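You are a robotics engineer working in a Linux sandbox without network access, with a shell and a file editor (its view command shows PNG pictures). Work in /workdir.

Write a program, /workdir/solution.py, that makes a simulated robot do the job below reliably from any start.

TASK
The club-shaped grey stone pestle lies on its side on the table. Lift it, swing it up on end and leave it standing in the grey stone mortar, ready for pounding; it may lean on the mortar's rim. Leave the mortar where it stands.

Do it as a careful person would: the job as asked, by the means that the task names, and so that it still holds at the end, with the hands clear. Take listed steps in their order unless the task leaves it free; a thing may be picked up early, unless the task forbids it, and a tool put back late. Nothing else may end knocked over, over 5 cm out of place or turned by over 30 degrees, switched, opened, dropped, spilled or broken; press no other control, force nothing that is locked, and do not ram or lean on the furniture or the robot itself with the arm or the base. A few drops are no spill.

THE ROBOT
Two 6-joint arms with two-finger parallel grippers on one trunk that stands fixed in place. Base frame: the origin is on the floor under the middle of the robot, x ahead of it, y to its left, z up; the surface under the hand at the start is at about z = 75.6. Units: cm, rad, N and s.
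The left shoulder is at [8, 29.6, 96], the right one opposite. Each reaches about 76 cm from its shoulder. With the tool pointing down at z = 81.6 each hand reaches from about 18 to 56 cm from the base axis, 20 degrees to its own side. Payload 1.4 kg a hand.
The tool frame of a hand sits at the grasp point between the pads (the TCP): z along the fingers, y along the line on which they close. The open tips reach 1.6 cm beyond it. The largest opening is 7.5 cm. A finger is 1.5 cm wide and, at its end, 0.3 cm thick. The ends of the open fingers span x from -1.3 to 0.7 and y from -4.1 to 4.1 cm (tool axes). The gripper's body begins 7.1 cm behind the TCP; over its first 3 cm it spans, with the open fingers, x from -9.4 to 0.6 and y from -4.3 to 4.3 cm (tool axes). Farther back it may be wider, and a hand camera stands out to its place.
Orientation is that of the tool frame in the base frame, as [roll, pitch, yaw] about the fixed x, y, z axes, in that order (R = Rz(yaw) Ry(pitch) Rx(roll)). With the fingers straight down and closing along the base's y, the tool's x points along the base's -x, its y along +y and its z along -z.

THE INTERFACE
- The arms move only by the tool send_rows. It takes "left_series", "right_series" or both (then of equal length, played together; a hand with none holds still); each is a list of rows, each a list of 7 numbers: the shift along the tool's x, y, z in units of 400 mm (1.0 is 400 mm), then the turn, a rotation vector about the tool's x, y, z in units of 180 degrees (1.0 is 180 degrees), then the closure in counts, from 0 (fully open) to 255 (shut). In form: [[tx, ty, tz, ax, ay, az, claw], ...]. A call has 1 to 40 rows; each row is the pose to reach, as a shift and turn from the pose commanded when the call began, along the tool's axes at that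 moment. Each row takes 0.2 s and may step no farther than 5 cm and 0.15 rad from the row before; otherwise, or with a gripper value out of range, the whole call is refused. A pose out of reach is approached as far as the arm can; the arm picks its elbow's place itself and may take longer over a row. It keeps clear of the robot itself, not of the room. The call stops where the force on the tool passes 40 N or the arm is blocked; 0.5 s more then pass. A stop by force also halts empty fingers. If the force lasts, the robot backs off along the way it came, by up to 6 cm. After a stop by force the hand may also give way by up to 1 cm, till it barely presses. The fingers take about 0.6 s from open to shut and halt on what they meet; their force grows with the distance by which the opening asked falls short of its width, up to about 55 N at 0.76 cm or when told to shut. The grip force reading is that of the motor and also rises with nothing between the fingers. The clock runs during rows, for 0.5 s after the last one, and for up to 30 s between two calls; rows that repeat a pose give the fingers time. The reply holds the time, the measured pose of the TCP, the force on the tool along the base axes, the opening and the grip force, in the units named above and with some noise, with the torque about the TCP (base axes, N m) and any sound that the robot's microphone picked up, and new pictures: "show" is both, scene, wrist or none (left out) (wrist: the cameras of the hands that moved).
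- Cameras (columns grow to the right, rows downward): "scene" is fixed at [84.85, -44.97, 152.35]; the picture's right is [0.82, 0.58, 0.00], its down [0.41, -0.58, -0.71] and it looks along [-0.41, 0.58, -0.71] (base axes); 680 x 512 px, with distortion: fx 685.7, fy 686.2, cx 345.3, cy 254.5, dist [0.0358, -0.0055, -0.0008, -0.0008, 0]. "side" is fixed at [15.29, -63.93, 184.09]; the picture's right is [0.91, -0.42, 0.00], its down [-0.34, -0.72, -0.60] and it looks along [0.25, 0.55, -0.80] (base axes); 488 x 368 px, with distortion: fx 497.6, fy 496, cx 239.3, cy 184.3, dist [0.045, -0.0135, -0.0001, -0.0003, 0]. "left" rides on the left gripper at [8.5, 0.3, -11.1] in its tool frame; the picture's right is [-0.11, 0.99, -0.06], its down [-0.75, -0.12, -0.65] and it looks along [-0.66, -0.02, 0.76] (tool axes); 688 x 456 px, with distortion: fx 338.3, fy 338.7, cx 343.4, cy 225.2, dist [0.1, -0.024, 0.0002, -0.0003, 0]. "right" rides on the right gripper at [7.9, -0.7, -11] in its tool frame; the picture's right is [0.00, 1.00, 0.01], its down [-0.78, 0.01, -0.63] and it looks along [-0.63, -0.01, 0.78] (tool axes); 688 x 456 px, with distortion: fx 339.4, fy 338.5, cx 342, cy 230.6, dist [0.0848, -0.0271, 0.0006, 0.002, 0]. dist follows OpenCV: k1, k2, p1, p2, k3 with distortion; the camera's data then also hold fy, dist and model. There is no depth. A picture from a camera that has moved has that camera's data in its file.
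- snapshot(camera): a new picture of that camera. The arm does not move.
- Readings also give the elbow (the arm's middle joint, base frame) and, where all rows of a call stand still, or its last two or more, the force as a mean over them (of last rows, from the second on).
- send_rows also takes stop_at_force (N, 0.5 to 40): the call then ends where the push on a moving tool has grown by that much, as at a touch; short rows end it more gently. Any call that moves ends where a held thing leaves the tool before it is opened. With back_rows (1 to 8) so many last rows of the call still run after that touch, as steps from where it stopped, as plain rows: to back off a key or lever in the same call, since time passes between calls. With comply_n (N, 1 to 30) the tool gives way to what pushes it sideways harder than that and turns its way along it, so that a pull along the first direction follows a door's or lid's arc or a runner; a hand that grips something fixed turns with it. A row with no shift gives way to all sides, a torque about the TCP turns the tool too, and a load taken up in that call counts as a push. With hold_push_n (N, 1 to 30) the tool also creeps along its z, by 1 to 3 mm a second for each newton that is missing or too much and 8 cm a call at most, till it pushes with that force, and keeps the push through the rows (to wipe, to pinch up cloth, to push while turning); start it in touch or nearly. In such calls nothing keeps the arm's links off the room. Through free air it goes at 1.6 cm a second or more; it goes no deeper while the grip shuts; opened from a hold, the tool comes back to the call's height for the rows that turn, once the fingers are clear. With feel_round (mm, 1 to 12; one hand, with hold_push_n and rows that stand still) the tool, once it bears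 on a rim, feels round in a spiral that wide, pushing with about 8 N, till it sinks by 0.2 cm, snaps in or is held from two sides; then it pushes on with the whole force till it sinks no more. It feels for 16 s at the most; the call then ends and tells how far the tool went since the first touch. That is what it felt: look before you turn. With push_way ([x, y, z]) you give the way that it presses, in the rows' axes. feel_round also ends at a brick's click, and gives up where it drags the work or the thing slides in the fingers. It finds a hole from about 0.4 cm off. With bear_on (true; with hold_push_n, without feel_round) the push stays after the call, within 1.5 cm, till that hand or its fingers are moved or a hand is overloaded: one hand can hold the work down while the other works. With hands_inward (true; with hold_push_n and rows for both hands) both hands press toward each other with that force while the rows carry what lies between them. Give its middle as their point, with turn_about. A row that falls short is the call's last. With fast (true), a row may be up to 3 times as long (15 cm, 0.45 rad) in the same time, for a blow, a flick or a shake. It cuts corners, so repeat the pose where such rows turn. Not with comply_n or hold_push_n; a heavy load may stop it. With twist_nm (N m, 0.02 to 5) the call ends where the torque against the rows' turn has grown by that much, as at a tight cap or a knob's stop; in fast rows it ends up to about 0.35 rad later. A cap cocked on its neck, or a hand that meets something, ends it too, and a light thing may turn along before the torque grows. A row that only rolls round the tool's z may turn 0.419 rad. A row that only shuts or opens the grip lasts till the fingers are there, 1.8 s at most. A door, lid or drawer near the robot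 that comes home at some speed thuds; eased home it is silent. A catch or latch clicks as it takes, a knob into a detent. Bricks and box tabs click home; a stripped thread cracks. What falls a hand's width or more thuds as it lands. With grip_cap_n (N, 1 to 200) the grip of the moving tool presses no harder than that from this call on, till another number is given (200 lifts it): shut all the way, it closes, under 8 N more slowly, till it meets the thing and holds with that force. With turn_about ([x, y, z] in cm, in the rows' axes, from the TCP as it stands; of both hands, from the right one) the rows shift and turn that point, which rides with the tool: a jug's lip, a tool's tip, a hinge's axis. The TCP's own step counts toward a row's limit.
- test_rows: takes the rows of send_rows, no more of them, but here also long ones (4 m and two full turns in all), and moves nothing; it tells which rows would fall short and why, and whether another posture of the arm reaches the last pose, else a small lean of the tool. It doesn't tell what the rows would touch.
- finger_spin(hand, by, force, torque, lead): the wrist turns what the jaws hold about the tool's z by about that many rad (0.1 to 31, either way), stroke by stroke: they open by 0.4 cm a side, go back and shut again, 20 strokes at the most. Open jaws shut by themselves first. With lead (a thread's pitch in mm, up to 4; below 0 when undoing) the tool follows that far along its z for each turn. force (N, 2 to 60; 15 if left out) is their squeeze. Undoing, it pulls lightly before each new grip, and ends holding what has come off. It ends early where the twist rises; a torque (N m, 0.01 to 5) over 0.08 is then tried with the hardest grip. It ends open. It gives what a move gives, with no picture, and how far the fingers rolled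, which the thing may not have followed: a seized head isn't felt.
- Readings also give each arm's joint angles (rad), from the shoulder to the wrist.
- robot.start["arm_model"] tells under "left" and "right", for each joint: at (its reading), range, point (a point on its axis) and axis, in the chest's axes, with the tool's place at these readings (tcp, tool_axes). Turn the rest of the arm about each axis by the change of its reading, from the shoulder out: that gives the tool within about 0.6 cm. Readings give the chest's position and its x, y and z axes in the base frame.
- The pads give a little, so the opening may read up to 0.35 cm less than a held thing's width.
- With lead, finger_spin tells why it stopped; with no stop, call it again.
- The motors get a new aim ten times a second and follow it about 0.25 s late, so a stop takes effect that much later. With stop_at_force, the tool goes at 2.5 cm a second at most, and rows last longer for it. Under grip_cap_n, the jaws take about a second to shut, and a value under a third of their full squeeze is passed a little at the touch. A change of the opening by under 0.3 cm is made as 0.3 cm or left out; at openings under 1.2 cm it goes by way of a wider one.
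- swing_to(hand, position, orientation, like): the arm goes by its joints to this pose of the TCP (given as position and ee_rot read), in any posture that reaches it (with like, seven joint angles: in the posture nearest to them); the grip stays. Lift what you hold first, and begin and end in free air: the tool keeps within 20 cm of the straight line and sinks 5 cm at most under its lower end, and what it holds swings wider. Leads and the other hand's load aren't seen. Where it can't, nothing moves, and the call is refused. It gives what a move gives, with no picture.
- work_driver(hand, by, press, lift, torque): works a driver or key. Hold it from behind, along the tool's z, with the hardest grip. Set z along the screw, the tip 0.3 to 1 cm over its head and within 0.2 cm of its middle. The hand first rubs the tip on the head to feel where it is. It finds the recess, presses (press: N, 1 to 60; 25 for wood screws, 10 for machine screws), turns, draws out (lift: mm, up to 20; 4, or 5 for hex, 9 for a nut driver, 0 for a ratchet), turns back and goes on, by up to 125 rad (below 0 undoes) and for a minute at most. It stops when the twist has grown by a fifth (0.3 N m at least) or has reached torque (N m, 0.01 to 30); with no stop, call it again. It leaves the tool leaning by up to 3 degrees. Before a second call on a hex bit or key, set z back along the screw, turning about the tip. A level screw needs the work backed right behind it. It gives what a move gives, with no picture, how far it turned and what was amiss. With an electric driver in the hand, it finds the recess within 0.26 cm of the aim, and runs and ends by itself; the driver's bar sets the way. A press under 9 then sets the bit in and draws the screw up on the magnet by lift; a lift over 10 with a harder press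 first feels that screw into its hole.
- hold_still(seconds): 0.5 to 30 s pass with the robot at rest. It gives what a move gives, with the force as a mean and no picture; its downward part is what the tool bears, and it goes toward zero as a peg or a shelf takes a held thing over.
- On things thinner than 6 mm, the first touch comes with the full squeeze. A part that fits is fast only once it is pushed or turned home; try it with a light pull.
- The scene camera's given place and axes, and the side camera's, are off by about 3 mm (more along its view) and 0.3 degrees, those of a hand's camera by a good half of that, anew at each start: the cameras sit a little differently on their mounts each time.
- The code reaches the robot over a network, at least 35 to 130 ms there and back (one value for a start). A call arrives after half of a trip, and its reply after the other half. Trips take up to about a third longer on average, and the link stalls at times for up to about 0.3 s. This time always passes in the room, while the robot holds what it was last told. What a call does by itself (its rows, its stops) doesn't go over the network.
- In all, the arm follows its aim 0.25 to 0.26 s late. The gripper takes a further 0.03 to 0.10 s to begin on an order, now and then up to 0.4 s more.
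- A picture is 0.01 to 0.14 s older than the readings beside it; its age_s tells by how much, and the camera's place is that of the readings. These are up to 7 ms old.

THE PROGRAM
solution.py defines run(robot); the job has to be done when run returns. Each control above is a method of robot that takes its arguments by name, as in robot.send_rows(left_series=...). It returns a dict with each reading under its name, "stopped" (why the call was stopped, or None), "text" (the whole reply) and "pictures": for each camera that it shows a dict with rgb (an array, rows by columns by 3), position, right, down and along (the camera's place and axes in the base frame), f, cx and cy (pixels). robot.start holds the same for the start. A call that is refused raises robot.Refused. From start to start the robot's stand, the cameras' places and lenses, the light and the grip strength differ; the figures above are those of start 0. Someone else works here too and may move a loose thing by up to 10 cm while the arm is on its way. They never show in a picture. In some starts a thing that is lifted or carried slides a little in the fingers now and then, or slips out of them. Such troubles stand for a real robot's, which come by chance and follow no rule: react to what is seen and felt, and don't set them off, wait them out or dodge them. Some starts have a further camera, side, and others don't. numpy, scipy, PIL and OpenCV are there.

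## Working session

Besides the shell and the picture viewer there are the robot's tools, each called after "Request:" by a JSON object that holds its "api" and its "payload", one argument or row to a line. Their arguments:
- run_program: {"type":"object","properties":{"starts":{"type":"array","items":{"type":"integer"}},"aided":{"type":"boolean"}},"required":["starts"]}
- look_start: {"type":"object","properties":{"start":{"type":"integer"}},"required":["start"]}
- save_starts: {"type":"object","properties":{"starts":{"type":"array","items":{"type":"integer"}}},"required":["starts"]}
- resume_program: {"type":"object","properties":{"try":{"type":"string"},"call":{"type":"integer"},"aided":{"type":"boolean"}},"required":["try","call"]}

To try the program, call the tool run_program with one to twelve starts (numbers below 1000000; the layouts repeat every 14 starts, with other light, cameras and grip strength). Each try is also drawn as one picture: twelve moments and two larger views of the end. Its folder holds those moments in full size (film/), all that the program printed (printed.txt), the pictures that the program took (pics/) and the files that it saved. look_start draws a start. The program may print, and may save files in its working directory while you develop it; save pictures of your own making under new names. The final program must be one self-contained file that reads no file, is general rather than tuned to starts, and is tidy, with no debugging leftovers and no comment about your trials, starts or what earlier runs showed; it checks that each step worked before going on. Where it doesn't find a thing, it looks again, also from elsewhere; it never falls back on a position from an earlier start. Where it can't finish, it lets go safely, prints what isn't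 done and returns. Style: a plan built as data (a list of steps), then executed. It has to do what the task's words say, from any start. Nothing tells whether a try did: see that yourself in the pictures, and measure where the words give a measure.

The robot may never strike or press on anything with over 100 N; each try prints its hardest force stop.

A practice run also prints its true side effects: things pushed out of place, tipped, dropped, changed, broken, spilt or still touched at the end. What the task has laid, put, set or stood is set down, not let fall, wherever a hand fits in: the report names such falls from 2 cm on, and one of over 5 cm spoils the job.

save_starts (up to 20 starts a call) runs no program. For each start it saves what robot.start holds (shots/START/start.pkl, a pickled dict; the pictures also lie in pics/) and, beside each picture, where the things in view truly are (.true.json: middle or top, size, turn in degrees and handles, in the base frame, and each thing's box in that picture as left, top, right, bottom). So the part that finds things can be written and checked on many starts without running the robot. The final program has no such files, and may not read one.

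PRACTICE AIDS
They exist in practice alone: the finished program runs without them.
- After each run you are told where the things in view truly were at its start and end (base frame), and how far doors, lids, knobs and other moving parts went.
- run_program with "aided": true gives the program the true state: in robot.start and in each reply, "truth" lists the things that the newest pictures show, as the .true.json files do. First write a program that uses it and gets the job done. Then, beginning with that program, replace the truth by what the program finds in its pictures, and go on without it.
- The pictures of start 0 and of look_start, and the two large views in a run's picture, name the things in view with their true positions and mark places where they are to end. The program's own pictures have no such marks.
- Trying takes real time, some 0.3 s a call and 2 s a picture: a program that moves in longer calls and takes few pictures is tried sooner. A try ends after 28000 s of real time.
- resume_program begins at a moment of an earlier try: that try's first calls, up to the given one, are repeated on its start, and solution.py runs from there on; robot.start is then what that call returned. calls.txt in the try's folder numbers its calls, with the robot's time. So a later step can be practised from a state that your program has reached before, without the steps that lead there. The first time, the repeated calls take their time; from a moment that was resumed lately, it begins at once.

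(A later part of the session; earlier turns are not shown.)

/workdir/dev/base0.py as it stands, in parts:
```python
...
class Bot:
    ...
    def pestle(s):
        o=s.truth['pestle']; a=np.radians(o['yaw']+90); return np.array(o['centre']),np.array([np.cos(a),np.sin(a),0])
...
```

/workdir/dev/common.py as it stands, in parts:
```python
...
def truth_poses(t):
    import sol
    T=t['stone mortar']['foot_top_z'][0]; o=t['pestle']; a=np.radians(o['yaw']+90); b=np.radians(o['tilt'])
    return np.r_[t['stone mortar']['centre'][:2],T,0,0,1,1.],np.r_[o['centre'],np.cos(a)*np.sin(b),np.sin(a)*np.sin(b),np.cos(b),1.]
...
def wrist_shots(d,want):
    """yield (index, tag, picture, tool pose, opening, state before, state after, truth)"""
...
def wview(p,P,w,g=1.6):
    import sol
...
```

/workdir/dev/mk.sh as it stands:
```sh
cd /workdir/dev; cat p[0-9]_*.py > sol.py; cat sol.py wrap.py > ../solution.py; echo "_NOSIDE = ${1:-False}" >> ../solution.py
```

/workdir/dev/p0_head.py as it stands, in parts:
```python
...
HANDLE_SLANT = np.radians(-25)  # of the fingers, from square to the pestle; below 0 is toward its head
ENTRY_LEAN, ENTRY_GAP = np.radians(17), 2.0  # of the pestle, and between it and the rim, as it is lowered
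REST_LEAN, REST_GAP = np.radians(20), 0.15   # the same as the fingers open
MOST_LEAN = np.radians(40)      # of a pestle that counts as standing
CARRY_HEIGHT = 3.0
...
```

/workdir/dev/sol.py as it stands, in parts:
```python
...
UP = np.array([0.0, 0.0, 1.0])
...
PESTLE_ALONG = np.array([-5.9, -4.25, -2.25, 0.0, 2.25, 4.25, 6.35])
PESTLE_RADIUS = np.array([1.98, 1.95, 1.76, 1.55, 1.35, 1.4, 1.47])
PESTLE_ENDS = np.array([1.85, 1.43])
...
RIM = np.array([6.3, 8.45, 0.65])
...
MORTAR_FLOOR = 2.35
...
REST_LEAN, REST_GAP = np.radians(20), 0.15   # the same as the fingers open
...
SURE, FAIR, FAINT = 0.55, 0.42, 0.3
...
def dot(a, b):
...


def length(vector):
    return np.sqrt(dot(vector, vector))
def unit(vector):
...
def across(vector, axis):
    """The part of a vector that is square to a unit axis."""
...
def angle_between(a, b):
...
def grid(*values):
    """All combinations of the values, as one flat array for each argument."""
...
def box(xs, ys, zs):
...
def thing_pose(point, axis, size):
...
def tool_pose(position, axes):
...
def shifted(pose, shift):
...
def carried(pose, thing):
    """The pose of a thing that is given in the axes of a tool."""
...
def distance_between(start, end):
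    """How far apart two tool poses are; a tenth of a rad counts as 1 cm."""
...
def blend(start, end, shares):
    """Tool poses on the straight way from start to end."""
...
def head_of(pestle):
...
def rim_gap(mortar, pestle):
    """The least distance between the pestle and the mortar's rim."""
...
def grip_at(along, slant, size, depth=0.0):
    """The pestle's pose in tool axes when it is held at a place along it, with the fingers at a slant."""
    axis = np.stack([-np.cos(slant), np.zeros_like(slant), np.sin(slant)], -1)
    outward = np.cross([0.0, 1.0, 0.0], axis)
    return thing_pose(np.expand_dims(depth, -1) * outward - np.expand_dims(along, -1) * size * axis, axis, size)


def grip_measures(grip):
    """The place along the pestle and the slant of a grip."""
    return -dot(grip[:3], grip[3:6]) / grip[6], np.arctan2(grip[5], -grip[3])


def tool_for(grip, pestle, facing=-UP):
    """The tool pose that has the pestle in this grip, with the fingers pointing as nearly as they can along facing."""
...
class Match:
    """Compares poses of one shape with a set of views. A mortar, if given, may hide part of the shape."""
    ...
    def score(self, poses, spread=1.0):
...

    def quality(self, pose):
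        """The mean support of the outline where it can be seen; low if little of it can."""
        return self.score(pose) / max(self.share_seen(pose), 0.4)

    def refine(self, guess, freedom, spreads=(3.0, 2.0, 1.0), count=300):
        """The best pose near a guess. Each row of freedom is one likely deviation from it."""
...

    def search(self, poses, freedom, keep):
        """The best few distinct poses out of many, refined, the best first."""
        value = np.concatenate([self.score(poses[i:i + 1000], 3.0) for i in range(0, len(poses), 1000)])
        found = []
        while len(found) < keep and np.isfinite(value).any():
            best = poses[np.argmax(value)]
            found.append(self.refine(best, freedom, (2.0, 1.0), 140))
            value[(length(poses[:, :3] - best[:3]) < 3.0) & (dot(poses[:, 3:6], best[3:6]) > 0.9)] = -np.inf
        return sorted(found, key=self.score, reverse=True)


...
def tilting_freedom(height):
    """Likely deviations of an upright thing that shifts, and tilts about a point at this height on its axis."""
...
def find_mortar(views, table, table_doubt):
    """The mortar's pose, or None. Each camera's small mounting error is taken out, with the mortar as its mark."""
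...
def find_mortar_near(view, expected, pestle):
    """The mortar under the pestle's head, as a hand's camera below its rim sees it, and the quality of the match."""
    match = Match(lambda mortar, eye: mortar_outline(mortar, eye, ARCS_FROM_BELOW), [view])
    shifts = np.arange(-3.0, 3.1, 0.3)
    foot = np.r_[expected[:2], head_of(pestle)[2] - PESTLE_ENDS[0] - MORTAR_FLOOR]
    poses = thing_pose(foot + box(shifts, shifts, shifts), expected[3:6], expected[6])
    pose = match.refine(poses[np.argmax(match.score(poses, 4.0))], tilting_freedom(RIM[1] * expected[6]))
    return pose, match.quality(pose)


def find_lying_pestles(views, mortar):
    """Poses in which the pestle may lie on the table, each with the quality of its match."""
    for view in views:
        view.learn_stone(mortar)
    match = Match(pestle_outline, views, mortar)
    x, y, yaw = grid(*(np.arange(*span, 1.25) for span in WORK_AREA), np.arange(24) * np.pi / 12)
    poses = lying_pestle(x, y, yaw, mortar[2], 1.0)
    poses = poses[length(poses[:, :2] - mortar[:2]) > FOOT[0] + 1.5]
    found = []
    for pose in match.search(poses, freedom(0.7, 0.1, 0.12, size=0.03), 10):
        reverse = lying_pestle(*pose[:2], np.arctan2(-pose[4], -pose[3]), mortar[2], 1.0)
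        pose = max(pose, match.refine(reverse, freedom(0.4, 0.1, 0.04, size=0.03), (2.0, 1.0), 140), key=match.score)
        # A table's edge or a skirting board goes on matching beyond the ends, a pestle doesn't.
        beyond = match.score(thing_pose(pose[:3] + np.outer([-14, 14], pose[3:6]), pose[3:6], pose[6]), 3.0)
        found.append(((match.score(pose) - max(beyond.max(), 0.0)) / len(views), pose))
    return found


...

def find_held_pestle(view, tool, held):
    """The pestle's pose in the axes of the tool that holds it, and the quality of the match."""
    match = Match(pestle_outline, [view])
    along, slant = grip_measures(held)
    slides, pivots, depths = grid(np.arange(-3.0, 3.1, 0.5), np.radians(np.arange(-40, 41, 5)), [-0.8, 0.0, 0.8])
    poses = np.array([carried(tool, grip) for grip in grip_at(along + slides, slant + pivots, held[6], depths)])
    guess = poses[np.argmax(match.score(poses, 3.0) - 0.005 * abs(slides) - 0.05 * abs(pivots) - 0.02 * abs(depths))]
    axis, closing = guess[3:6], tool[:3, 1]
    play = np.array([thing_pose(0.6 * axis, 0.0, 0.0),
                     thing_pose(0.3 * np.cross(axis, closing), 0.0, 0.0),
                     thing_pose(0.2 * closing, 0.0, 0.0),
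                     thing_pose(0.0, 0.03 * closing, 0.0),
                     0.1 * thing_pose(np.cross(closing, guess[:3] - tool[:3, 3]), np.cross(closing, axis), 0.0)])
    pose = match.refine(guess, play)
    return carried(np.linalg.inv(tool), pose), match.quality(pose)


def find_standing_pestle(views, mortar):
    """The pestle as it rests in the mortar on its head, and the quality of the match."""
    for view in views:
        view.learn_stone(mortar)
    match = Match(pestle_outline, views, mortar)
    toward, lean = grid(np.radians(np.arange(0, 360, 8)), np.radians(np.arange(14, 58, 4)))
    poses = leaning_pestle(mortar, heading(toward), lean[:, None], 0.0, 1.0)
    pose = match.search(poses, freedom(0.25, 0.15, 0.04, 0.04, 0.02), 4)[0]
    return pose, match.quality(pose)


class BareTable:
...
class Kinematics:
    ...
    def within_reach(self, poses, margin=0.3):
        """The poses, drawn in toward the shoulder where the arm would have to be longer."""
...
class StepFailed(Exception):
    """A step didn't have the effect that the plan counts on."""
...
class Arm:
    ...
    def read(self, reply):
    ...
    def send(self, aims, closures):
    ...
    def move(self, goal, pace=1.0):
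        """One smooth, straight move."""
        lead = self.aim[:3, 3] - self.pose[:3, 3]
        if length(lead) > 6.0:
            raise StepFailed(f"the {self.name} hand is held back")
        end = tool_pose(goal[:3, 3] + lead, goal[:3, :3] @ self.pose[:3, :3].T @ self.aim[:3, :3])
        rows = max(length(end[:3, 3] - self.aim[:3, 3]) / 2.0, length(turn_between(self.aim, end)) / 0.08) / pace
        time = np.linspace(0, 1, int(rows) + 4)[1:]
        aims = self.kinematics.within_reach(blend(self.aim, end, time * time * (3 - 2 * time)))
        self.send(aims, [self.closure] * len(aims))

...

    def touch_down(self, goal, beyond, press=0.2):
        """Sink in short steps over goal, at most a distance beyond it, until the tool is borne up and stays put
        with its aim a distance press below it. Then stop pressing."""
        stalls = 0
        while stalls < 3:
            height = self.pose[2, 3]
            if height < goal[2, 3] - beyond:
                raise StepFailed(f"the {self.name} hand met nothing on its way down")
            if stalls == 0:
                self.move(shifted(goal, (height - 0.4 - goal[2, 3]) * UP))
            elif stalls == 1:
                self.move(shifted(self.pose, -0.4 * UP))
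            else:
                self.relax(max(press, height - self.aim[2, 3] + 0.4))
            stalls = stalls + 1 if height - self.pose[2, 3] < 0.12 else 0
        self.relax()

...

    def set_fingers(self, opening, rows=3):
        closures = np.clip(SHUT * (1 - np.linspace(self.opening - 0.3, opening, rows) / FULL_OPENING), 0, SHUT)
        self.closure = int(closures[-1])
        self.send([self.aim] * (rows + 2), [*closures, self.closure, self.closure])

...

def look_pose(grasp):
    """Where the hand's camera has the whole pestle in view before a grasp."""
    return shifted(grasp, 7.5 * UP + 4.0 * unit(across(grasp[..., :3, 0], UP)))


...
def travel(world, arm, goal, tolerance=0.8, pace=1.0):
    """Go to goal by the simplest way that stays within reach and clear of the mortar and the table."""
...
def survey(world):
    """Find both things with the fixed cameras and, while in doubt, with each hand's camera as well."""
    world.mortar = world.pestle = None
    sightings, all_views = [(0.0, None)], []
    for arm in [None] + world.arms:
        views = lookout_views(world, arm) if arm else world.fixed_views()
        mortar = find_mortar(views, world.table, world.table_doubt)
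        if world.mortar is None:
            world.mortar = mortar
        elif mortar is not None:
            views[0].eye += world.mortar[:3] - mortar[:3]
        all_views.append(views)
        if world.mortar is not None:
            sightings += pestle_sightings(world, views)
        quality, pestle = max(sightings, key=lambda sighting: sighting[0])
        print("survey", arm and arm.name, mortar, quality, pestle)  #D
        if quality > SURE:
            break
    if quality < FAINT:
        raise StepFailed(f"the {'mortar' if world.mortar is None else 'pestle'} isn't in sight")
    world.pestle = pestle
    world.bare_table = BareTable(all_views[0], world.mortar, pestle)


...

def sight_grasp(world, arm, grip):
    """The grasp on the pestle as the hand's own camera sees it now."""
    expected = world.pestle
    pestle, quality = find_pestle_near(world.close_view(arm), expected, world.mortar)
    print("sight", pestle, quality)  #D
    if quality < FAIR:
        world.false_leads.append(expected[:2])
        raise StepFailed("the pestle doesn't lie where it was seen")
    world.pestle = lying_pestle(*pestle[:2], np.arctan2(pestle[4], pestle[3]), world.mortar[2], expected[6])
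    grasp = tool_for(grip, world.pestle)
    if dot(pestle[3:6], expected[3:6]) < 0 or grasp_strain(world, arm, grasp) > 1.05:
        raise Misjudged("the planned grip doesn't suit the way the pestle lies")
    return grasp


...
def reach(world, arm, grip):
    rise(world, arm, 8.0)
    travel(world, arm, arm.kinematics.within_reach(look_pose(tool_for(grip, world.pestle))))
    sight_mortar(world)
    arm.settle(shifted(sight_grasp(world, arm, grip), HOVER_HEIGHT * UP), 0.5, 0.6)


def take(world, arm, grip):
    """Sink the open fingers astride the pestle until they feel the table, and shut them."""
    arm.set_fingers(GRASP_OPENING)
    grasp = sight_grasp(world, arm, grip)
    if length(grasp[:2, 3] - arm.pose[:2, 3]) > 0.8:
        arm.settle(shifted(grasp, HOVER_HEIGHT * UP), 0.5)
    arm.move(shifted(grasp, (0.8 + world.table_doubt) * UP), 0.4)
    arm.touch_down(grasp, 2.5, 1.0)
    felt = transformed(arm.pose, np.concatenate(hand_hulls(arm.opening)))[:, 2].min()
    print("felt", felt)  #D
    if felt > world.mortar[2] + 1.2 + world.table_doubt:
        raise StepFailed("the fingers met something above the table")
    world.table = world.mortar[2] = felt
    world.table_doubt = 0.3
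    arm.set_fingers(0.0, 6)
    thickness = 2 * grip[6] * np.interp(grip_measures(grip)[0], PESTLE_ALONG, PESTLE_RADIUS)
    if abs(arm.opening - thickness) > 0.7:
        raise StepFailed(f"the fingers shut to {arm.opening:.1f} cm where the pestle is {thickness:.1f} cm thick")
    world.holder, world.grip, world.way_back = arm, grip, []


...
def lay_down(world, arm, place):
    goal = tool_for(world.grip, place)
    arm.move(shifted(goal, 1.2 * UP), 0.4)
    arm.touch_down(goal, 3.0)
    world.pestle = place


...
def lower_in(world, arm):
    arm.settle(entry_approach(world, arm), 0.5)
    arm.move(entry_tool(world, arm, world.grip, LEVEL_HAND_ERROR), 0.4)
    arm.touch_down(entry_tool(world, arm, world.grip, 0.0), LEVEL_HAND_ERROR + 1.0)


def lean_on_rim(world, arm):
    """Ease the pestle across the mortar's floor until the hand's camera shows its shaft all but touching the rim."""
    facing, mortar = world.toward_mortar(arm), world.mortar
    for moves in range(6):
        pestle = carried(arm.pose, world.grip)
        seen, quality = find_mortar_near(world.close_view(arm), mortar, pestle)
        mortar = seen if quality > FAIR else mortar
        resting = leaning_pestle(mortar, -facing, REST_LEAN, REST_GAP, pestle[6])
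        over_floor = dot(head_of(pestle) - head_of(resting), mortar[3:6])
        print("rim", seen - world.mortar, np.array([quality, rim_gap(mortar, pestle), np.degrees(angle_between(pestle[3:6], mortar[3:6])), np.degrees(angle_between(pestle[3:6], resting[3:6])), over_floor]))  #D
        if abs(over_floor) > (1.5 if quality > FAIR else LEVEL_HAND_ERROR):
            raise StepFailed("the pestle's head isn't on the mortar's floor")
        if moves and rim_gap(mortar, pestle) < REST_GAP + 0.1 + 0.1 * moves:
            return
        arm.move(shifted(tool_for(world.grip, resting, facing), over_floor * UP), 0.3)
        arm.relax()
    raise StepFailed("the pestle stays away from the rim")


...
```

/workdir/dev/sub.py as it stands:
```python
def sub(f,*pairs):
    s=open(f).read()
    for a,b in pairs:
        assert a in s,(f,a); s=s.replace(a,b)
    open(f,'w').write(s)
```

View /workdir/dev/a.png

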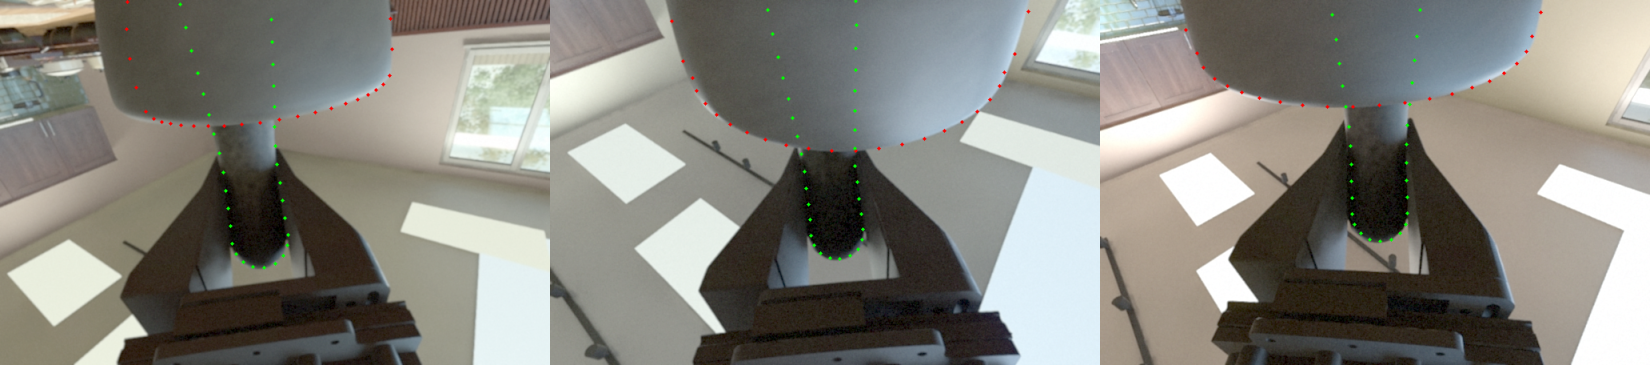

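```bash
cd /workdir/dev; export OMP_NUM_THREADS=1 OPENBLAS_NUM_THREADS=1; cat > e.py <<'E'
from sub import sub
s=open('p3_arm.py').read()
a=s.index('    def touch_down'); b=s.index('    def set_fingers')
s=s[:a]+'''    def touch_down(self, goal, beyond, press):
        """Sink in short steps over goal, at most a distance beyond it, until the tool is borne up: it then stays
        a distance press above its aim. A hanging load keeps it below its aim."""
        stalled = False
        while self.pose[2, 3] - self.aim[2, 3] < press + (0.0 if stalled else 0.7):
            height = self.pose[2, 3]
            if height < goal[2, 3] - beyond:
                raise StepFailed(f"the {self.name} hand met nothing on its way down")
            self.move(tool_pose(np.r_[(self.pose if stalled else goal)[:2, 3], height - 0.4], goal[:3, :3]))
            stalled = height - self.pose[2, 3] < 0.12
        self.relax()

    def relax(self):
        """Bring the aim to where the tool is, so that it neither presses nor springs when the fingers open."""
        rows = 3 + int(distance_between(self.aim, self.pose) / 0.3)
        self.send(blend(self.aim, self.pose, np.linspace(0, 1, rows + 1)[1:]), [self.closure] * rows)

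'''+s[b:]
s=s.replace('''        if length(lead) > 6.0:
            raise''','''        if length(lead) > 8.0:
            self.relax()
            raise''')
open('p3_arm.py','w').write(s)

s=open('p2_vision.py').read()
a=s.index('def find_held_pestle'); b=s.index('def find_standing_pestle')
s=s[:a]+'''def find_held_pestle(view, tool, held):
    """The pestle's pose in the axes of the tool that holds it, and the quality of the match.

    The camera tells well how far the pestle has slid along its axis, but not its slant or its depth
    between the fingers. Those are changed only where that makes a clearly better match.
    """
    match = Match(pestle_outline, [view])
    along, slant, depth = grip_measures(held)

    def best_of(slides, pivots, sinks, looseness):
        grips = grip_at(along + slides, slant + pivots, held[6], depth + sinks)
        poses = np.array([carried(tool, grip) for grip in grips])
        guess = poses[np.argmax(match.score(poses, 3.0) - 0.01 * abs(slides) - 0.05 * abs(pivots) - 0.03 * abs(sinks))]
        axis, closing = guess[3:6], tool[:3, 1]
        pivot = thing_pose(np.cross(closing, guess[:3] - tool[:3, 3]), np.cross(closing, axis), 0.0)
        return match.refine(guess, np.array([
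            thing_pose(0.4 * axis, 0.0, 0.0), thing_pose(0.2 * closing, 0.0, 0.0), thing_pose(0.0, 0.03 * closing, 0.0),
            thing_pose(0.3 * looseness * np.cross(axis, closing), 0.0, 0.0), 0.1 * looseness * pivot]))

    slides = np.arange(-3.0, 3.1, 0.5)
    slid = best_of(*grid(slides, 0.0, 0.0), 0.0)
    turned = best_of(*grid(slides, np.radians(np.arange(-40, 41, 5)), [-0.8, 0.0, 0.8]), 1.0)
    print("   ", np.array(grip_measures(carried(np.linalg.inv(tool), slid))), np.array(grip_measures(carried(np.linalg.inv(tool), turned))), np.array([match.quality(slid), match.quality(turned), match.quality(slid, 2.0), match.quality(turned, 2.0)]))  #D
    pose = turned if match.quality(turned, 2.0) > max(SURE, 1.3 * match.quality(slid, 2.0)) else slid
    return carried(np.linalg.inv(tool), pose), match.quality(pose, 2.0)


'''+s[b:]
s=s.replace('''    def quality(self, pose):''','''    def quality(self, pose, spread=1.0):''').replace('return self.score(pose) / max(self.share_seen','return self.score(pose, spread) / max(self.share_seen')
s=s.replace('def search(self, poses, freedom, keep):','def search(self, poses, freedom, keep, apart=3.0):').replace('best[:3]) < 3.0) &','best[:3]) < apart) &')
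a=s.index('    shifts = np.arange(-3.0, 3.1, 0.3)'); b=s.index('def find_lying_pestles')
s=s[:a]+'''    shifts = np.arange(-2.1, 2.2, 0.3)
    foot = np.r_[expected[:2], head_of(pestle)[2] - PESTLE_ENDS[0] - MORTAR_FLOOR]
    poses = thing_pose(foot + box(shifts, shifts, shifts), expected[3:6], expected[6])
    found = match.search(poses, tilting_freedom(RIM[1] * expected[6]), 12, 0.8)
    pose = max(found, key=lambda pose: match.score(pose) - 0.01 * length(pose[:3] - foot) ** 2)
    return pose, match.quality(pose)


'''+s[b:]
open('p2_vision.py','w').write(s)
sub('p1_shapes.py',('''    """The place along the pestle and the slant of a grip."""
    return -dot(grip[:3], grip[3:6]) / grip[6], np.arctan2(grip[5], -grip[3])''','''    """The place along the pestle, the slant and the depth of a grip."""
    return -dot(grip[:3], grip[3:6]) / grip[6], np.arctan2(grip[5], -grip[3]), np.cross(grip[3:6], grip[:3])[1]'''),
('''when it is held at a place along it, with the fingers at a slant."""''','''when it is held at a place along it, with the fingers at a slant
    and its axis a depth beyond the grasp point."""'''))
sub('p4_job.py',('''def look_pose(grasp):
    """Where the hand's camera has the whole pestle in view before a grasp."""
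    return shifted(grasp, 7.5 * UP + 4.0 * unit(across(grasp[..., :3, 0], UP)))
''','''def look_pose(arm, pestle, grasp):
    """Where the hand's camera looks down on the whole pestle before a grasp."""
    ahead = -unit(across(grasp[:3, 0], UP))
    slant = min(np.arcsin(dot(grasp[:3, 2], ahead)), 0.17)
    pose = tool_for(grip_at(1.5, slant, 1.0), thing_pose(pestle[:3], ahead, 1.0))
    return arm.kinematics.within_reach(shifted(pose, 11.0 * pose[:3, :3] @ unit(arm.camera)), 1.0)
'''),
('travel(world, arm, arm.kinematics.within_reach(look_pose(tool_for(grip, world.pestle))))','travel(world, arm, look_pose(arm, world.pestle, tool_for(grip, world.pestle)))'),
('def sight_grasp(world, arm, grip):','def sight_grasp(world, arm, grip, least_quality):'),
('''    if quality < FAIR:
        world.false''','''    if quality < least_quality:
        world.false'''),
('shifted(sight_grasp(world, arm, grip), HOVER','shifted(sight_grasp(world, arm, grip, FAIR), HOVER'),
('grasp = sight_grasp(world, arm, grip)','grasp = sight_grasp(world, arm, grip, FAINT)'),
('arm.touch_down(grasp, 2.5, 1.0)','arm.touch_down(grasp, 2.5, 1.4)'),
('arm.touch_down(goal, 3.0)','arm.touch_down(goal, 3.0, 0.3)'),
('LEVEL_HAND_ERROR + 1.0)','LEVEL_HAND_ERROR + 1.0, -1.2)'),
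('''    world.table = world.mortar[2] = felt
''','''    world.pestle[2] += felt - world.mortar[2]
    world.table = world.mortar[2] = felt
'''),
('''    thickness = 2 * grip[6] * np.interp(grip_measures(grip)[0], PESTLE_ALONG, PESTLE_RADIUS)
''','''    along, slant, depth = grip_measures(carried(np.linalg.inv(arm.pose), world.pestle))
    thickness = 2 * grip[6] * np.interp(along, PESTLE_ALONG, PESTLE_RADIUS)
    print("grip", np.array([along, slant, depth, thickness]), arm.opening)  #D
'''),
('= arm, grip, []','= arm, grip_at(along, slant, grip[6], depth), []'),
('''    mortar = find_mortar(views, world.table, world.table_doubt)
    print("mortar"''','''    mortar = find_mortar(views, world.mortar[2], 0.1)
    print("mortar"'''),
('''        if moves and rim_gap(mortar, pestle) < REST_GAP + 0.1 + 0.1 * moves:''','''        if moves and rim_gap(mortar, pestle) < REST_GAP + 0.3 * moves:'''),
('for moves in range(6):','for moves in range(5):'),
)
E
python e.py; sh mk.sh; cat > t2.py <<'E'
from common import *
import sol,time,sys,io,contextlib
np.set_printoptions(precision=2,suppress=True,linewidth=200)
def rel(m,p):
    h=sol.head_of(p)-m[:3]
    return np.array([sol.rim_gap(m,p),np.degrees(sol.angle_between(m[3:6],p[3:6])),h@m[3:6]])
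for d in ('006_start0','006_start3','006_start5','007_start0','007_start1','007_start3','007_start4','007_start8'):
    grip=sol.grip_at(3.0,-0.44,1.0,0.25); print(d)
    for i,tag,p,P,w,st,st2,T in wrist_shots(d,'check_hold'):
        if tag.split('/')[0] in ('bring_over',): grip,q=sol.find_held_pestle(wview(p,P,w),P,grip)
    S=list(wrist_shots(d,'lower_in/check'))+list(wrist_shots(d,'lean_on_rim'))
    for i,tag,p,P,w,st,st2,T in S[:2]:
        pe=sol.carried(P,grip); m,q=sol.find_mortar_near(wview(p,P,w),st['mortar'],pe)
        tm,tp=truth_poses(T); tp[3:5]*=-1
        print('  ',round(q,2),'seen',rel(m,pe),'true',rel(tm,tp))
E
python t2.py
```

```text
006_start0
    [ 3.35 -0.44  0.25] [ 3.41 -0.46  0.19] [0.78 0.78 0.55 0.55]
   0.69 seen [ 2.24 22.92  4.2 ] true [ 2.16 25.    4.25]
006_start3
    [ 3.35 -0.44  0.25] [ 3.18 -0.44  0.6 ] [0.77 0.73 0.57 0.57]
   0.69 seen [ 1.35 28.06  4.24] true [ 1.42 28.    4.29]
   0.7 seen [ 0.02 21.42  4.22] true [ 0.25 23.    4.37]
006_start5
    [ 3.26 -0.44  0.25] [ 2.95 -0.4   0.62] [0.8  0.82 0.55 0.57]
   0.68 seen [ 2.34 19.83  4.  ] true [ 2.48 22.    4.23]
   0.77 seen [ 0.01 14.82  3.97] true [ 0.47 18.    4.29]
007_start0
    [ 3.43 -0.44  0.25] [ 3.39 -0.47  0.43] [0.73 0.78 0.53 0.55]
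   0.72 seen [ 1.92 16.55  4.03] true [ 2.15 18.    4.19]
   0.75 seen [ 0.27 18.63  3.88] true [ 0.57 21.    4.19]
007_start1
    [ 2.93 -0.44  0.25] [ 2.65 -0.4   0.53] [0.72 0.76 0.53 0.56]
   0.65 seen [ 2.5  23.71  4.98] true [ 1.96 25.    4.25]
   0.64 seen [ 0.14 23.67  4.44] true [ 0.23 27.    4.24]
007_start3
    [ 3.17 -0.44  0.25] [ 2.78 -0.39  0.6 ] [0.72 0.69 0.55 0.5 ]
   0.71 seen [ 1.23 17.18  4.15] true [ 1.14 18.    4.19]
   0.69 seen [ 1.09 18.39  4.1 ] true [ 1.09 19.    4.22]
007_start4
    [ 3.17 -0.44  0.25] [ 2.39 -0.38  1.16] [0.69 0.64 0.52 0.49]
   0.68 seen [ 1.67 37.81  5.43] true [ 1.9  36.    5.33]
007_start8
    [ 3.07 -0.44  0.25] [ 2.99 -0.44  0.41] [0.79 0.81 0.56 0.57]
   0.66 seen [ 1.8  19.76  4.38] true [ 1.82 23.    4.27]
   0.67 seen [ 0.29 22.1   4.44] true [ 0.19 24.    4.21]
```

```bash
cd /workdir/dev; python - <<'E'
from sub import sub
sub('p0_head.py',('''ENTRY_LEAN, ENTRY_GAP = np.radians(17), 2.0  # of the pestle, and between it and the rim, as it is lowered
REST_LEAN, REST_GAP = np.radians(20), 0.15   # the same as the fingers open
''','''LEAN = np.radians(18)           # of the pestle as it is put into the mortar
ENTRY_GAP = 2.0                 # between pestle and rim as it is lowered
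REST_GAP = 0.15                 # the same as the fingers open
'''))
sub('p4_job.py',('ENTRY_LEAN','LEAN'),('REST_LEAN','LEAN'))
sub('p2_vision.py',('max(SURE, 1.3','max(FAIR, 1.3'))
E
sh mk.sh
```

```text
(no output)
```

Request:
{"api": "run_program", "payload": {
  "starts": [2,4,8,6,7,9,10,11],
  "aided": true
}}

```text
start 2: the program ran to its end; ended at 304 s after 166 calls; force stops 0; side effects: none; picture: runs/008_start2/film.png
truly, at the start (base frame, cm): pestle middle [65.1, 12.3, 78.6], turned -85.0 degrees; stone mortar middle [67.6, -4.3, 81.3], turned -67.0 degrees; spring roll middle [69.1, -21.9, 78.7], turned -129.0 degrees; spring roll middle [70.7, -25.3, 78.7], turned -122.0 degrees; dinner plate middle [72.6, -25.2, 78.0], turned -124.0 degrees; spring roll middle [74.1, -25.7, 78.7], turned -125.0 degrees; spring roll middle [76.1, -28.4, 78.7], turned -118.0 degrees; garlic clove middle [77.2, -11.9, 77.4], turned -54.0 degrees
truly, at the end (base frame, cm): pestle middle [64.4, -1.7, 86.5], turned -151.0 degrees; stone mortar middle [67.6, -4.3, 81.3], turned -67.0 degrees

start 4: the program ran to its end; ended at 215 s after 135 calls; force stops 0; side effects: none; picture: runs/008_start4/film.png
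truly, at the start (base frame, cm): pestle middle [60.3, 6.7, 78.0], turned -87.0 degrees; stone mortar middle [60.7, -8.7, 80.7], turned -90.0 degrees; spring roll middle [68.3, -35.4, 78.0], turned -51.0 degrees; spring roll middle [71.9, -34.5, 78.0], turned -44.0 degrees; dinner plate middle [72.2, -32.7, 77.3], turned -46.0 degrees; spring roll middle [73.0, -31.3, 78.0], turned -47.0 degrees; garlic clove middle [71.9, -17.8, 76.7], turned -56.0 degrees; spring roll middle [76.1, -29.9, 78.0], turned -40.0 degrees; mango chunk middle [78.6, 15.3, 78.2], turned 161.0 degrees; small speckled bowl middle [80.1, 14.8, 78.9], turned -79.0 degrees
truly, at the end (base frame, cm): pestle middle [58.6, -7.5, 84.4], turned -115.0 degrees; stone mortar middle [60.7, -8.7, 80.7], turned -90.0 degrees

start 8: the program ran to its end; ended at 323 s after 198 calls; force stops 0; side effects: none; picture: runs/008_start8/film.png
truly, at the start (base frame, cm): pestle middle [63.2, 17.1, 78.5], turned -83.0 degrees; stone mortar middle [65.9, 0.1, 81.2], turned -85.0 degrees; spring roll middle [79.6, -20.0, 78.5], turned -137.0 degrees; spring roll middle [78.9, -16.3, 78.5], turned -144.0 degrees; spring roll wrapper middle [76.3, -51.8, 78.5], its own corners [[66.4, -45.1, 78.5], [69.6, -61.8, 78.5], [86.3, -58.6, 78.5], [83.1, -41.9, 78.5]], 100% lying open; rolling board middle [76.3, -51.8, 77.6], turned -83.0 degrees; dinner plate middle [81.4, -20.3, 77.8], turned -139.0 degrees
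truly, at the end (base frame, cm): pestle middle [62.5, 2.5, 86.3], turned -164.0 degrees; stone mortar middle [65.9, 0.1, 81.2], turned -85.0 degrees

start 6: the program ran to its end; ended at 241 s after 136 calls; force stops 0; side effects: none; picture: runs/008_start6/film.png
truly, at the start (base frame, cm): pestle middle [62.4, 17.7, 77.3], turned -85.0 degrees; stone mortar middle [62.8, 1.3, 80.0], turned -82.0 degrees; spring roll middle [74.9, -26.8, 77.3], turned -37.0 degrees; spring roll middle [78.2, -25.1, 77.3], turned -30.0 degrees; dinner plate middle [78.1, -23.2, 76.6], turned -32.0 degrees; spring roll middle [78.6, -21.7, 77.3], turned -33.0 degrees; spring roll wrapper middle [73.1, -51.7, 77.3], its own corners [[63.4, -44.6, 77.3], [66.0, -61.4, 77.3], [82.8, -58.8, 77.3], [80.2, -42.0, 77.3]], 100% lying open; rolling board middle [73.1, -51.7, 76.5], turned -85.0 degrees; garlic clove middle [74.7, -6.5, 76.0], turned -54.0 degrees; spring roll middle [81.2, -19.6, 77.3], turned -26.0 degrees
truly, at the end (base frame, cm): pestle middle [59.2, 3.3, 85.3], turned -116.0 degrees; stone mortar middle [62.8, 1.3, 80.0], turned -82.0 degrees

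start 7: the program ran to its end; ended at 184 s after 129 calls; force stops 0; side effects: none; picture: runs/008_start7/film.png
truly, at the start (base frame, cm): pestle middle [62.6, 10.4, 76.8], turned -85.0 degrees; stone mortar middle [64.9, -5.6, 79.5], turned -78.0 degrees
truly, at the end (base frame, cm): pestle middle [62.7, -4.6, 83.1], turned -128.0 degrees; stone mortar middle [64.9, -5.6, 79.5], turned -78.0 degrees

start 9: the program ran to its end; ended at 235 s after 139 calls; force stops 0; side effects: none; picture: runs/008_start9/film.png
truly, at the start (base frame, cm): pestle middle [63.8, 13.3, 77.9], turned -86.0 degrees; stone mortar middle [65.6, -2.2, 80.7], turned -90.0 degrees; spring roll middle [66.3, -23.6, 78.0], turned -136.0 degrees; spring roll middle [67.4, -27.1, 78.0], turned -129.0 degrees; dinner plate middle [69.3, -27.3, 77.3], turned -131.0 degrees; spring roll middle [70.7, -28.0, 78.0], turned -132.0 degrees; spring roll middle [72.3, -30.9, 78.0], turned -125.0 degrees; garlic clove middle [75.5, -11.0, 76.7], turned -55.0 degrees; spring roll wrapper middle [73.0, -56.2, 78.0], its own corners [[63.5, -48.9, 78.0], [65.7, -65.8, 78.0], [82.6, -63.5, 78.0], [80.3, -46.6, 78.0]], 100% lying open; rolling board middle [73.0, -56.2, 77.1], turned -86.0 degrees
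truly, at the end (base frame, cm): pestle middle [61.9, -0.3, 86.0], turned 44.0 degrees; stone mortar middle [65.5, -2.2, 80.7], turned -90.0 degrees

start 10: the program ran to its end; ended at 158 s after 101 calls; force stops 0; side effects: none; picture: runs/008_start10/film.png
truly, at the start (base frame, cm): pestle middle [58.4, 5.7, 78.5], turned -94.0 degrees; stone mortar middle [56.8, -9.4, 81.2], turned -95.0 degrees; spring roll middle [62.5, -39.5, 78.5], turned -66.0 degrees; spring roll middle [66.2, -39.6, 78.5], turned -59.0 degrees; dinner plate middle [67.0, -37.9, 77.8], turned -61.0 degrees; spring roll middle [68.1, -36.8, 78.5], turned -62.0 degrees; garlic clove middle [66.7, -20.0, 77.2], turned -63.0 degrees; spring roll middle [71.4, -36.2, 78.5], turned -55.0 degrees; spring roll wrapper middle [58.1, -64.4, 78.3], its own corners [[49.6, -55.9, 78.3], [49.5, -72.9, 78.3], [66.5, -72.9, 78.3], [66.6, -55.9, 78.3]], 100% lying open; rolling board middle [58.1, -64.4, 77.6], turned -94.0 degrees
truly, at the end (base frame, cm): pestle middle [54.2, -6.3, 86.4], turned -133.0 degrees; stone mortar middle [56.8, -9.3, 81.2], turned -95.0 degrees; spring roll middle [62.5, -39.5, 78.5], turned -66.0 degrees

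start 11: the program ran to its end; ended at 191 s after 129 calls; force stops 0; side effects: none; picture: runs/008_start11/film.png
truly, at the start (base frame, cm): pestle middle [64.3, 6.9, 78.0], turned -88.0 degrees; stone mortar middle [65.8, -8.0, 80.7], turned -75.0 degrees; spring roll middle [65.2, -32.3, 78.0], turned -63.0 degrees; spring roll middle [68.9, -32.2, 78.0], turned -56.0 degrees; dinner plate middle [69.6, -30.5, 77.3], turned -58.0 degrees; spring roll middle [70.7, -29.4, 78.0], turned -59.0 degrees; spring roll middle [74.0, -28.6, 78.0], turned -52.0 degrees; garlic clove middle [75.5, -17.7, 76.7], turned -57.0 degrees; mango chunk middle [81.1, 18.4, 78.2], turned 127.0 degrees
truly, at the end (base frame, cm): pestle middle [64.1, -6.3, 84.3], turned -126.0 degrees; stone mortar middle [65.8, -8.0, 80.7], turned -75.0 degrees
```

```bash
cd /workdir/dev; cat > sum.sh <<'E'
for d in /workdir/runs/$1_*; do echo "== $(basename $d)"; awk '/^[a-z]+ (the|it|go|off|that|over)/{step=$0} /^That/{print "   [" step "] " substr($0,18); next} /^(Done|Not done|Traceback|.*Error)/{print} /^rim/{sub(/^rim \[[^\]]*\]/,"rim"); if(R)print}' R=$2 $d/out.txt | uniq | cut -c1-150; grep -E "^      T" $d/out.txt | tail -1; done
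E
sh sum.sh 008 1; grep -A14 "lean it on" ../runs/008_start7/out.txt | cut -c1-150;
```

```text
== 008_start10
rim [ 0.65  1.84 15.27  2.98 -0.06]
rim [ 0.77  0.57 18.61  1.32 -0.09]
rim [ 0.77  0.36 19.4   1.65 -0.03]
Done: the pestle stands in the mortar and leans by 27 degrees.
      T 101 side [[54.2, -6.3, 86.4], -133.0, 25] [56.8, -9.3, 81.2]
== 008_start11
   [grip the pestle]  the planned grip doesn't suit the way the pestle lies
rim [ 0.62  2.49 17.52  2.1  -0.36]
rim [ 0.71  0.48 19.13  1.72 -0.27]
rim [ 0.7   0.33 19.74  1.95 -0.22]
   [see that the pestle stands]  the pestle doesn't stand in the mortar
   [find the mortar and the pestle]  the pestle has slumped in the mortar
Not done: the pestle isn't seen standing in the mortar (the pestle has slumped in the mortar).
      T 129 side [[64.1, -6.3, 84.3], -126.0, 52] [65.8, -8.0, 80.7]
== 008_start2
   [carry the pestle nearer]  stopped in row 15 (left hand): the held thing left the tool; the commanded pose is now the measured one
   [carry the pestle nearer]  stopped in row 10 (left hand): the held thing left the tool; the commanded pose is now the measured one
rim [ 0.72  1.88 16.63  2.23  0.04]
rim [ 0.75  0.41 18.82  1.33  0.07]
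   [see that the pestle stands]  the pestle doesn't stand in the mortar
   [find the mortar and the pestle]  the pestle has slumped in the mortar
Done: the pestle stands in the mortar and leans by 29 degrees.
      T 165 left [[64.4, -1.7, 86.5], -151.0, 28] [67.6, -4.3, 81.3]
== 008_start4
   [lift the pestle]  stopped in row 4 (left hand): the held thing left the tool; the commanded pose is now the measured one
rim [ 0.67  0.46 21.55  4.12  0.98]
rim [ 0.62 -1.32 19.03  1.54  0.12]
   [see that the pestle stands]  the pestle doesn't stand in the mortar
   [find the mortar and the pestle]  the pestle has slumped in the mortar
Not done: the pestle isn't seen standing in the mortar (the pestle has slumped in the mortar).
      T 135 side [[58.6, -7.5, 84.4], -115.0, 52] [60.7, -8.7, 80.7]
== 008_start6
rim [ 0.72  2.09 18.08  0.16 -0.01]
rim [ 0.7   0.5  19.22  1.22  0.05]
rim [ 0.7   0.38 18.05  0.16  0.01]
   [see that the pestle stands]  the pestle doesn't stand in the mortar
   [find the mortar and the pestle]  the pestle has slumped in the mortar
Done: the pestle stands in the mortar and leans by 21 degrees.
      T 135 right [[59.2, 3.3, 85.3], -116.0, 21] [62.8, 1.3, 80.0]
== 008_start7
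rim [ 0.68  2.86 14.93  5.   -0.02]
rim [ 0.74  0.6  18.08  0.76 -0.2 ]
rim [ 0.75  0.5  18.47  0.91 -0.19]
   [see that the pestle stands]  the pestle doesn't stand in the mortar
   [find the mortar and the pestle]  the pestle has slumped in the mortar
Not done: the pestle isn't seen standing in the mortar (the pestle has slumped in the mortar).
      T 129 side [[62.7, -4.6, 83.1], -128.0, 52] [64.9, -5.6, 79.5]
== 008_start8
   [carry the pestle nearer]  stopped in row 25 (left hand): the held thing left the tool; the commanded pose is now the measured one
   [swing the pestle up on end]  stopped in row 13 (left hand): the held thing left the tool; the commanded pose is now the measured one
rim [ 0.66  2.19 16.77  1.28  0.28]
rim [ 0.7   0.49 18.21  0.39  0.21]
rim [ 0.71  0.45 18.52  0.83  0.16]
Done: the pestle stands in the mortar and leans by 30 degrees.
      T 198 side [[62.5, 2.5, 86.3], -164.0, 29] [65.9, 0.1, 81.2]
== 008_start9
   [carry the pestle nearer]  stopped in row 13 (left hand): the held thing left the tool; the commanded pose is now the measured one
rim [ 0.67  3.28 17.69  2.91  0.55]
rim [ 0.7   0.81 17.77  0.88  0.43]
rim [ 0.7   0.77 17.94  0.43  0.43]
rim [ 0.7   0.76 18.46  0.5   0.45]
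Done: the pestle stands in the mortar and leans by 12 degrees.
      T 138 left [[61.9, -0.3, 86.0], 44.0, 20] [65.5, -2.2, 80.7]
lean it on the rim
      T 103 left [[63.9, -4.7, 85.1], -126.0, 14] [64.9, -5.6, 79.5]
rim [ 0.34  0.1   1.9  -0.09 -0.02 -0.    0.  ] [ 0.68  2.86 14.93  5.   -0.02]
      . 104 lean_on_rim/move 156.3 l [59.77, -3.1, 89.79] lead [-0.29  0.23 -0.07] F [5.2, -2.5, -2.7] 2.75  
      . 105 lean_on_rim/relax 157.7 l [59.73, -3.06, 89.74] lead [ 0.04 -0.04  0.05] F [-1.1, 0.7, 1.5] 2.75  
      T 106 left [[61.9, -3.6, 84.9], -127.0, 19] [64.9, -5.6, 79.5]
rim [ 0.22 -0.14  2.19 -0.11 -0.01 -0.01  0.  ] [ 0.74  0.6  18.08  0.76 -0.2 ]
      . 107 lean_on_rim/move 159.1 l [59.52, -3.06, 89.77] lead [-0.33 -0.02 -0.04] F [5.6, -3.5, -2.7] 2.75  
      . 108 lean_on_rim/relax 160.5 l [59.55, -2.98, 89.74] lead [-0.03 -0.08  0.03] F [-0.1, 0.6, -0.2] 2.75  
      T 109 left [[61.8, -3.6, 84.9], -127.0, 20] [64.9, -5.6, 79.5]
rim [ 0.2  -0.12  2.22 -0.11 -0.01 -0.01  0.  ] [ 0.75  0.5  18.47  0.91 -0.19]
let go
      . 110 let_go/set_fingers 164.1 l [59.55, -2.99, 89.75] lead [-0.03 -0.07  0.02] F [1.5, -0.5, 0.1] 7.48  
back off
      . 111 back_off/settle/move 167.0 l [51.92, 1.58, 92.18] lead [-0.12 -0.01  0.59] F [3.6, -2.5, -3.1] 7.48  
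```

```bash
cd /workdir/runs; ls 008_start7/film 008_start7; for s in 7 11 4 2 8 6 9 10; do echo == $s; sed -n '/lean it on/,$p' 008_start$s/out.txt | grep -E "^      T|let_go|back_off" | cut -c7-110 | awk '/^T/{k=$4$5$6$7$8; if(k==p)next; p=k} {print}' | tail -6; done
```

```text
008_start7:
calls.txt
film
film.png
log.pkl
out.txt
pics
printed.txt
solution.py

008_start7/film:
00_0s.png
01_18s.png
02_35s.png
03_54s.png
04_72s.png
05_88s.png
06_114s.png
07_133s.png
08_156s.png
09_176s.png
10_182s.png
11_184s.png
== 7
T 103 left [[63.9, -4.7, 85.1], -126.0, 14] [64.9, -5.6, 79.5]
T 106 left [[61.9, -3.6, 84.9], -127.0, 19] [64.9, -5.6, 79.5]
T 109 left [[61.8, -3.6, 84.9], -127.0, 20] [64.9, -5.6, 79.5]
. 110 let_go/set_fingers 164.1 l [59.55, -2.99, 89.75] lead [-0.03 -0.07  0.02] F [1.5, -0.5, 0.1] 7.48 
. 111 back_off/settle/move 167.0 l [51.92, 1.58, 92.18] lead [-0.12 -0.01  0.59] F [3.6, -2.5, -3.1] 7.4
T 114 scene [[62.7, -4.6, 83.1], -128.0, 52] [64.9, -5.6, 79.5]
== 11
T 105 left [[65.3, -6.5, 86.0], -122.0, 23] [65.8, -8.0, 80.7]
T 108 left [[63.3, -5.5, 85.9], -122.0, 24] [65.8, -8.0, 80.7]
T 111 left [[63.2, -5.5, 85.9], -121.0, 24] [65.8, -8.0, 80.7]
. 112 let_go/set_fingers 171.8 l [61.78, -5.53, 88.98] lead [0.01 0.03 0.03] F [1.6, 0.3, 0.2] 7.5  
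. 113 back_off/settle/move 174.8 l [54.18, -0.7, 91.19] lead [-0.04 -0.06  0.82] F [3.5, -1.8, -2.4] 7.5
T 116 scene [[64.1, -6.3, 84.3], -126.0, 52] [65.8, -8.0, 80.7]
== 4
T 114 left [[56.7, -7.0, 86.9], -120.0, 20] [60.6, -8.7, 80.7]
T 117 left [[56.9, -6.9, 86.7], -121.0, 17] [60.6, -8.7, 80.7]
. 118 let_go/set_fingers 194.7 l [57.71, -6.15, 87.83] lead [0.   0.03 0.03] F [-1.1, 0.9, 0.0] 7.47  
. 119 back_off/settle/move 197.8 l [50.42, -0.98, 90.2] lead [-0.05  0.07  0.66] F [3.2, -2.0, -2.5] 7.4
T 122 scene [[58.6, -7.5, 84.4], -115.0, 52] [60.7, -8.7, 80.7]
== 2
T 144 left [[66.5, -2.3, 86.8], -146.0, 19] [67.6, -4.3, 81.3]
T 147 left [[64.8, -1.6, 86.7], -144.0, 21] [67.6, -4.3, 81.3]
. 148 let_go/set_fingers 255.1 l [63.53, -1.41, 90.33] lead [-0.04 -0.13  0.05] F [0.5, -0.1, 0.0] 7.51 
. 149 back_off/settle/move 258.1 l [55.7, 2.74, 92.64] lead [-0.16 -0.07  0.74] F [3.5, -1.6, -1.8] 7.51
T 152 scene [[64.4, -1.7, 86.5], -151.0, 28] [67.6, -4.3, 81.3]
== 8
T 186 left [[64.8, 1.7, 86.5], -165.0, 23] [65.9, 0.1, 81.2]
T 189 left [[63.0, 2.3, 86.4], -163.0, 25] [65.9, 0.1, 81.2]
T 192 left [[62.9, 2.3, 86.4], -163.0, 25] [65.9, 0.1, 81.2]
. 193 let_go/set_fingers 311.7 l [61.26, 2.43, 90.31] lead [-0.01 -0.06  0.07] F [0.4, 0.0, 0.4] 7.49  
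. 194 back_off/settle/move 314.7 l [53.11, 6.25, 92.68] lead [-0.01 -0.06  0.7 ] F [3.9, -1.3, -2.8] 7.4
T 197 scene [[62.5, 2.5, 86.3], -164.0, 29] [65.9, 0.1, 81.2]
== 6
T 102 left [[60.8, 2.5, 85.4], -117.0, 20] [62.8, 1.3, 80.0]
T 105 left [[59.3, 3.2, 85.3], -116.0, 21] [62.8, 1.3, 80.0]
T 108 left [[59.3, 3.3, 85.3], -116.0, 20] [62.8, 1.3, 80.0]
. 109 let_go/set_fingers 162.5 l [58.39, 3.75, 88.11] lead [ 0.01  0.01 -0.01] F [1.4, -0.9, -1.1] 7.5  
. 110 back_off/settle/move 165.5 l [50.39, 7.83, 90.51] lead [-0.02 -0.01  0.59] F [2.4, -1.4, -2.2] 7.5
T 113 scene [[59.2, 3.3, 85.3], -116.0, 21] [62.8, 1.3, 80.0]
== 9
T 124 left [[62.0, -0.4, 86.1], 44.0, 19] [65.6, -2.2, 80.7]
T 127 left [[62.0, -0.4, 86.1], 44.0, 20] [65.6, -2.2, 80.7]
T 130 left [[61.9, -0.3, 86.1], 45.0, 20] [65.5, -2.2, 80.7]
. 131 let_go/set_fingers 212.3 l [60.72, 0.2, 89.83] lead [0.02 0.04 0.03] F [-0.3, 0.2, -0.5] 7.5  
. 132 back_off/settle/move 215.3 l [52.82, 4.51, 92.26] lead [0.03 0.06 0.6 ] F [3.6, -0.5, -2.6] 7.5  
T 135 scene [[61.9, -0.3, 86.0], 44.0, 20] [65.5, -2.2, 80.7]
== 10
T 89 left [[56.3, -7.2, 86.6], -133.0, 19] [56.8, -9.4, 81.2]
T 92 left [[54.6, -6.5, 86.5], -132.0, 23] [56.8, -9.4, 81.2]
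T 95 left [[54.3, -6.4, 86.5], -132.0, 23] [56.8, -9.4, 81.2]
. 96 let_go/set_fingers 147.6 l [52.45, -6.12, 90.92] lead [-0.01 -0.05  0.03] F [1.0, -0.3, 0.1] 7.46  
. 97 back_off/settle/move 150.5 l [45.25, -0.85, 93.38] lead [-0.05  0.02  0.57] F [3.3, -0.8, -2.4] 7.4
T 100 scene [[54.2, -6.3, 86.4], -133.0, 25] [56.8, -9.3, 81.2]
```

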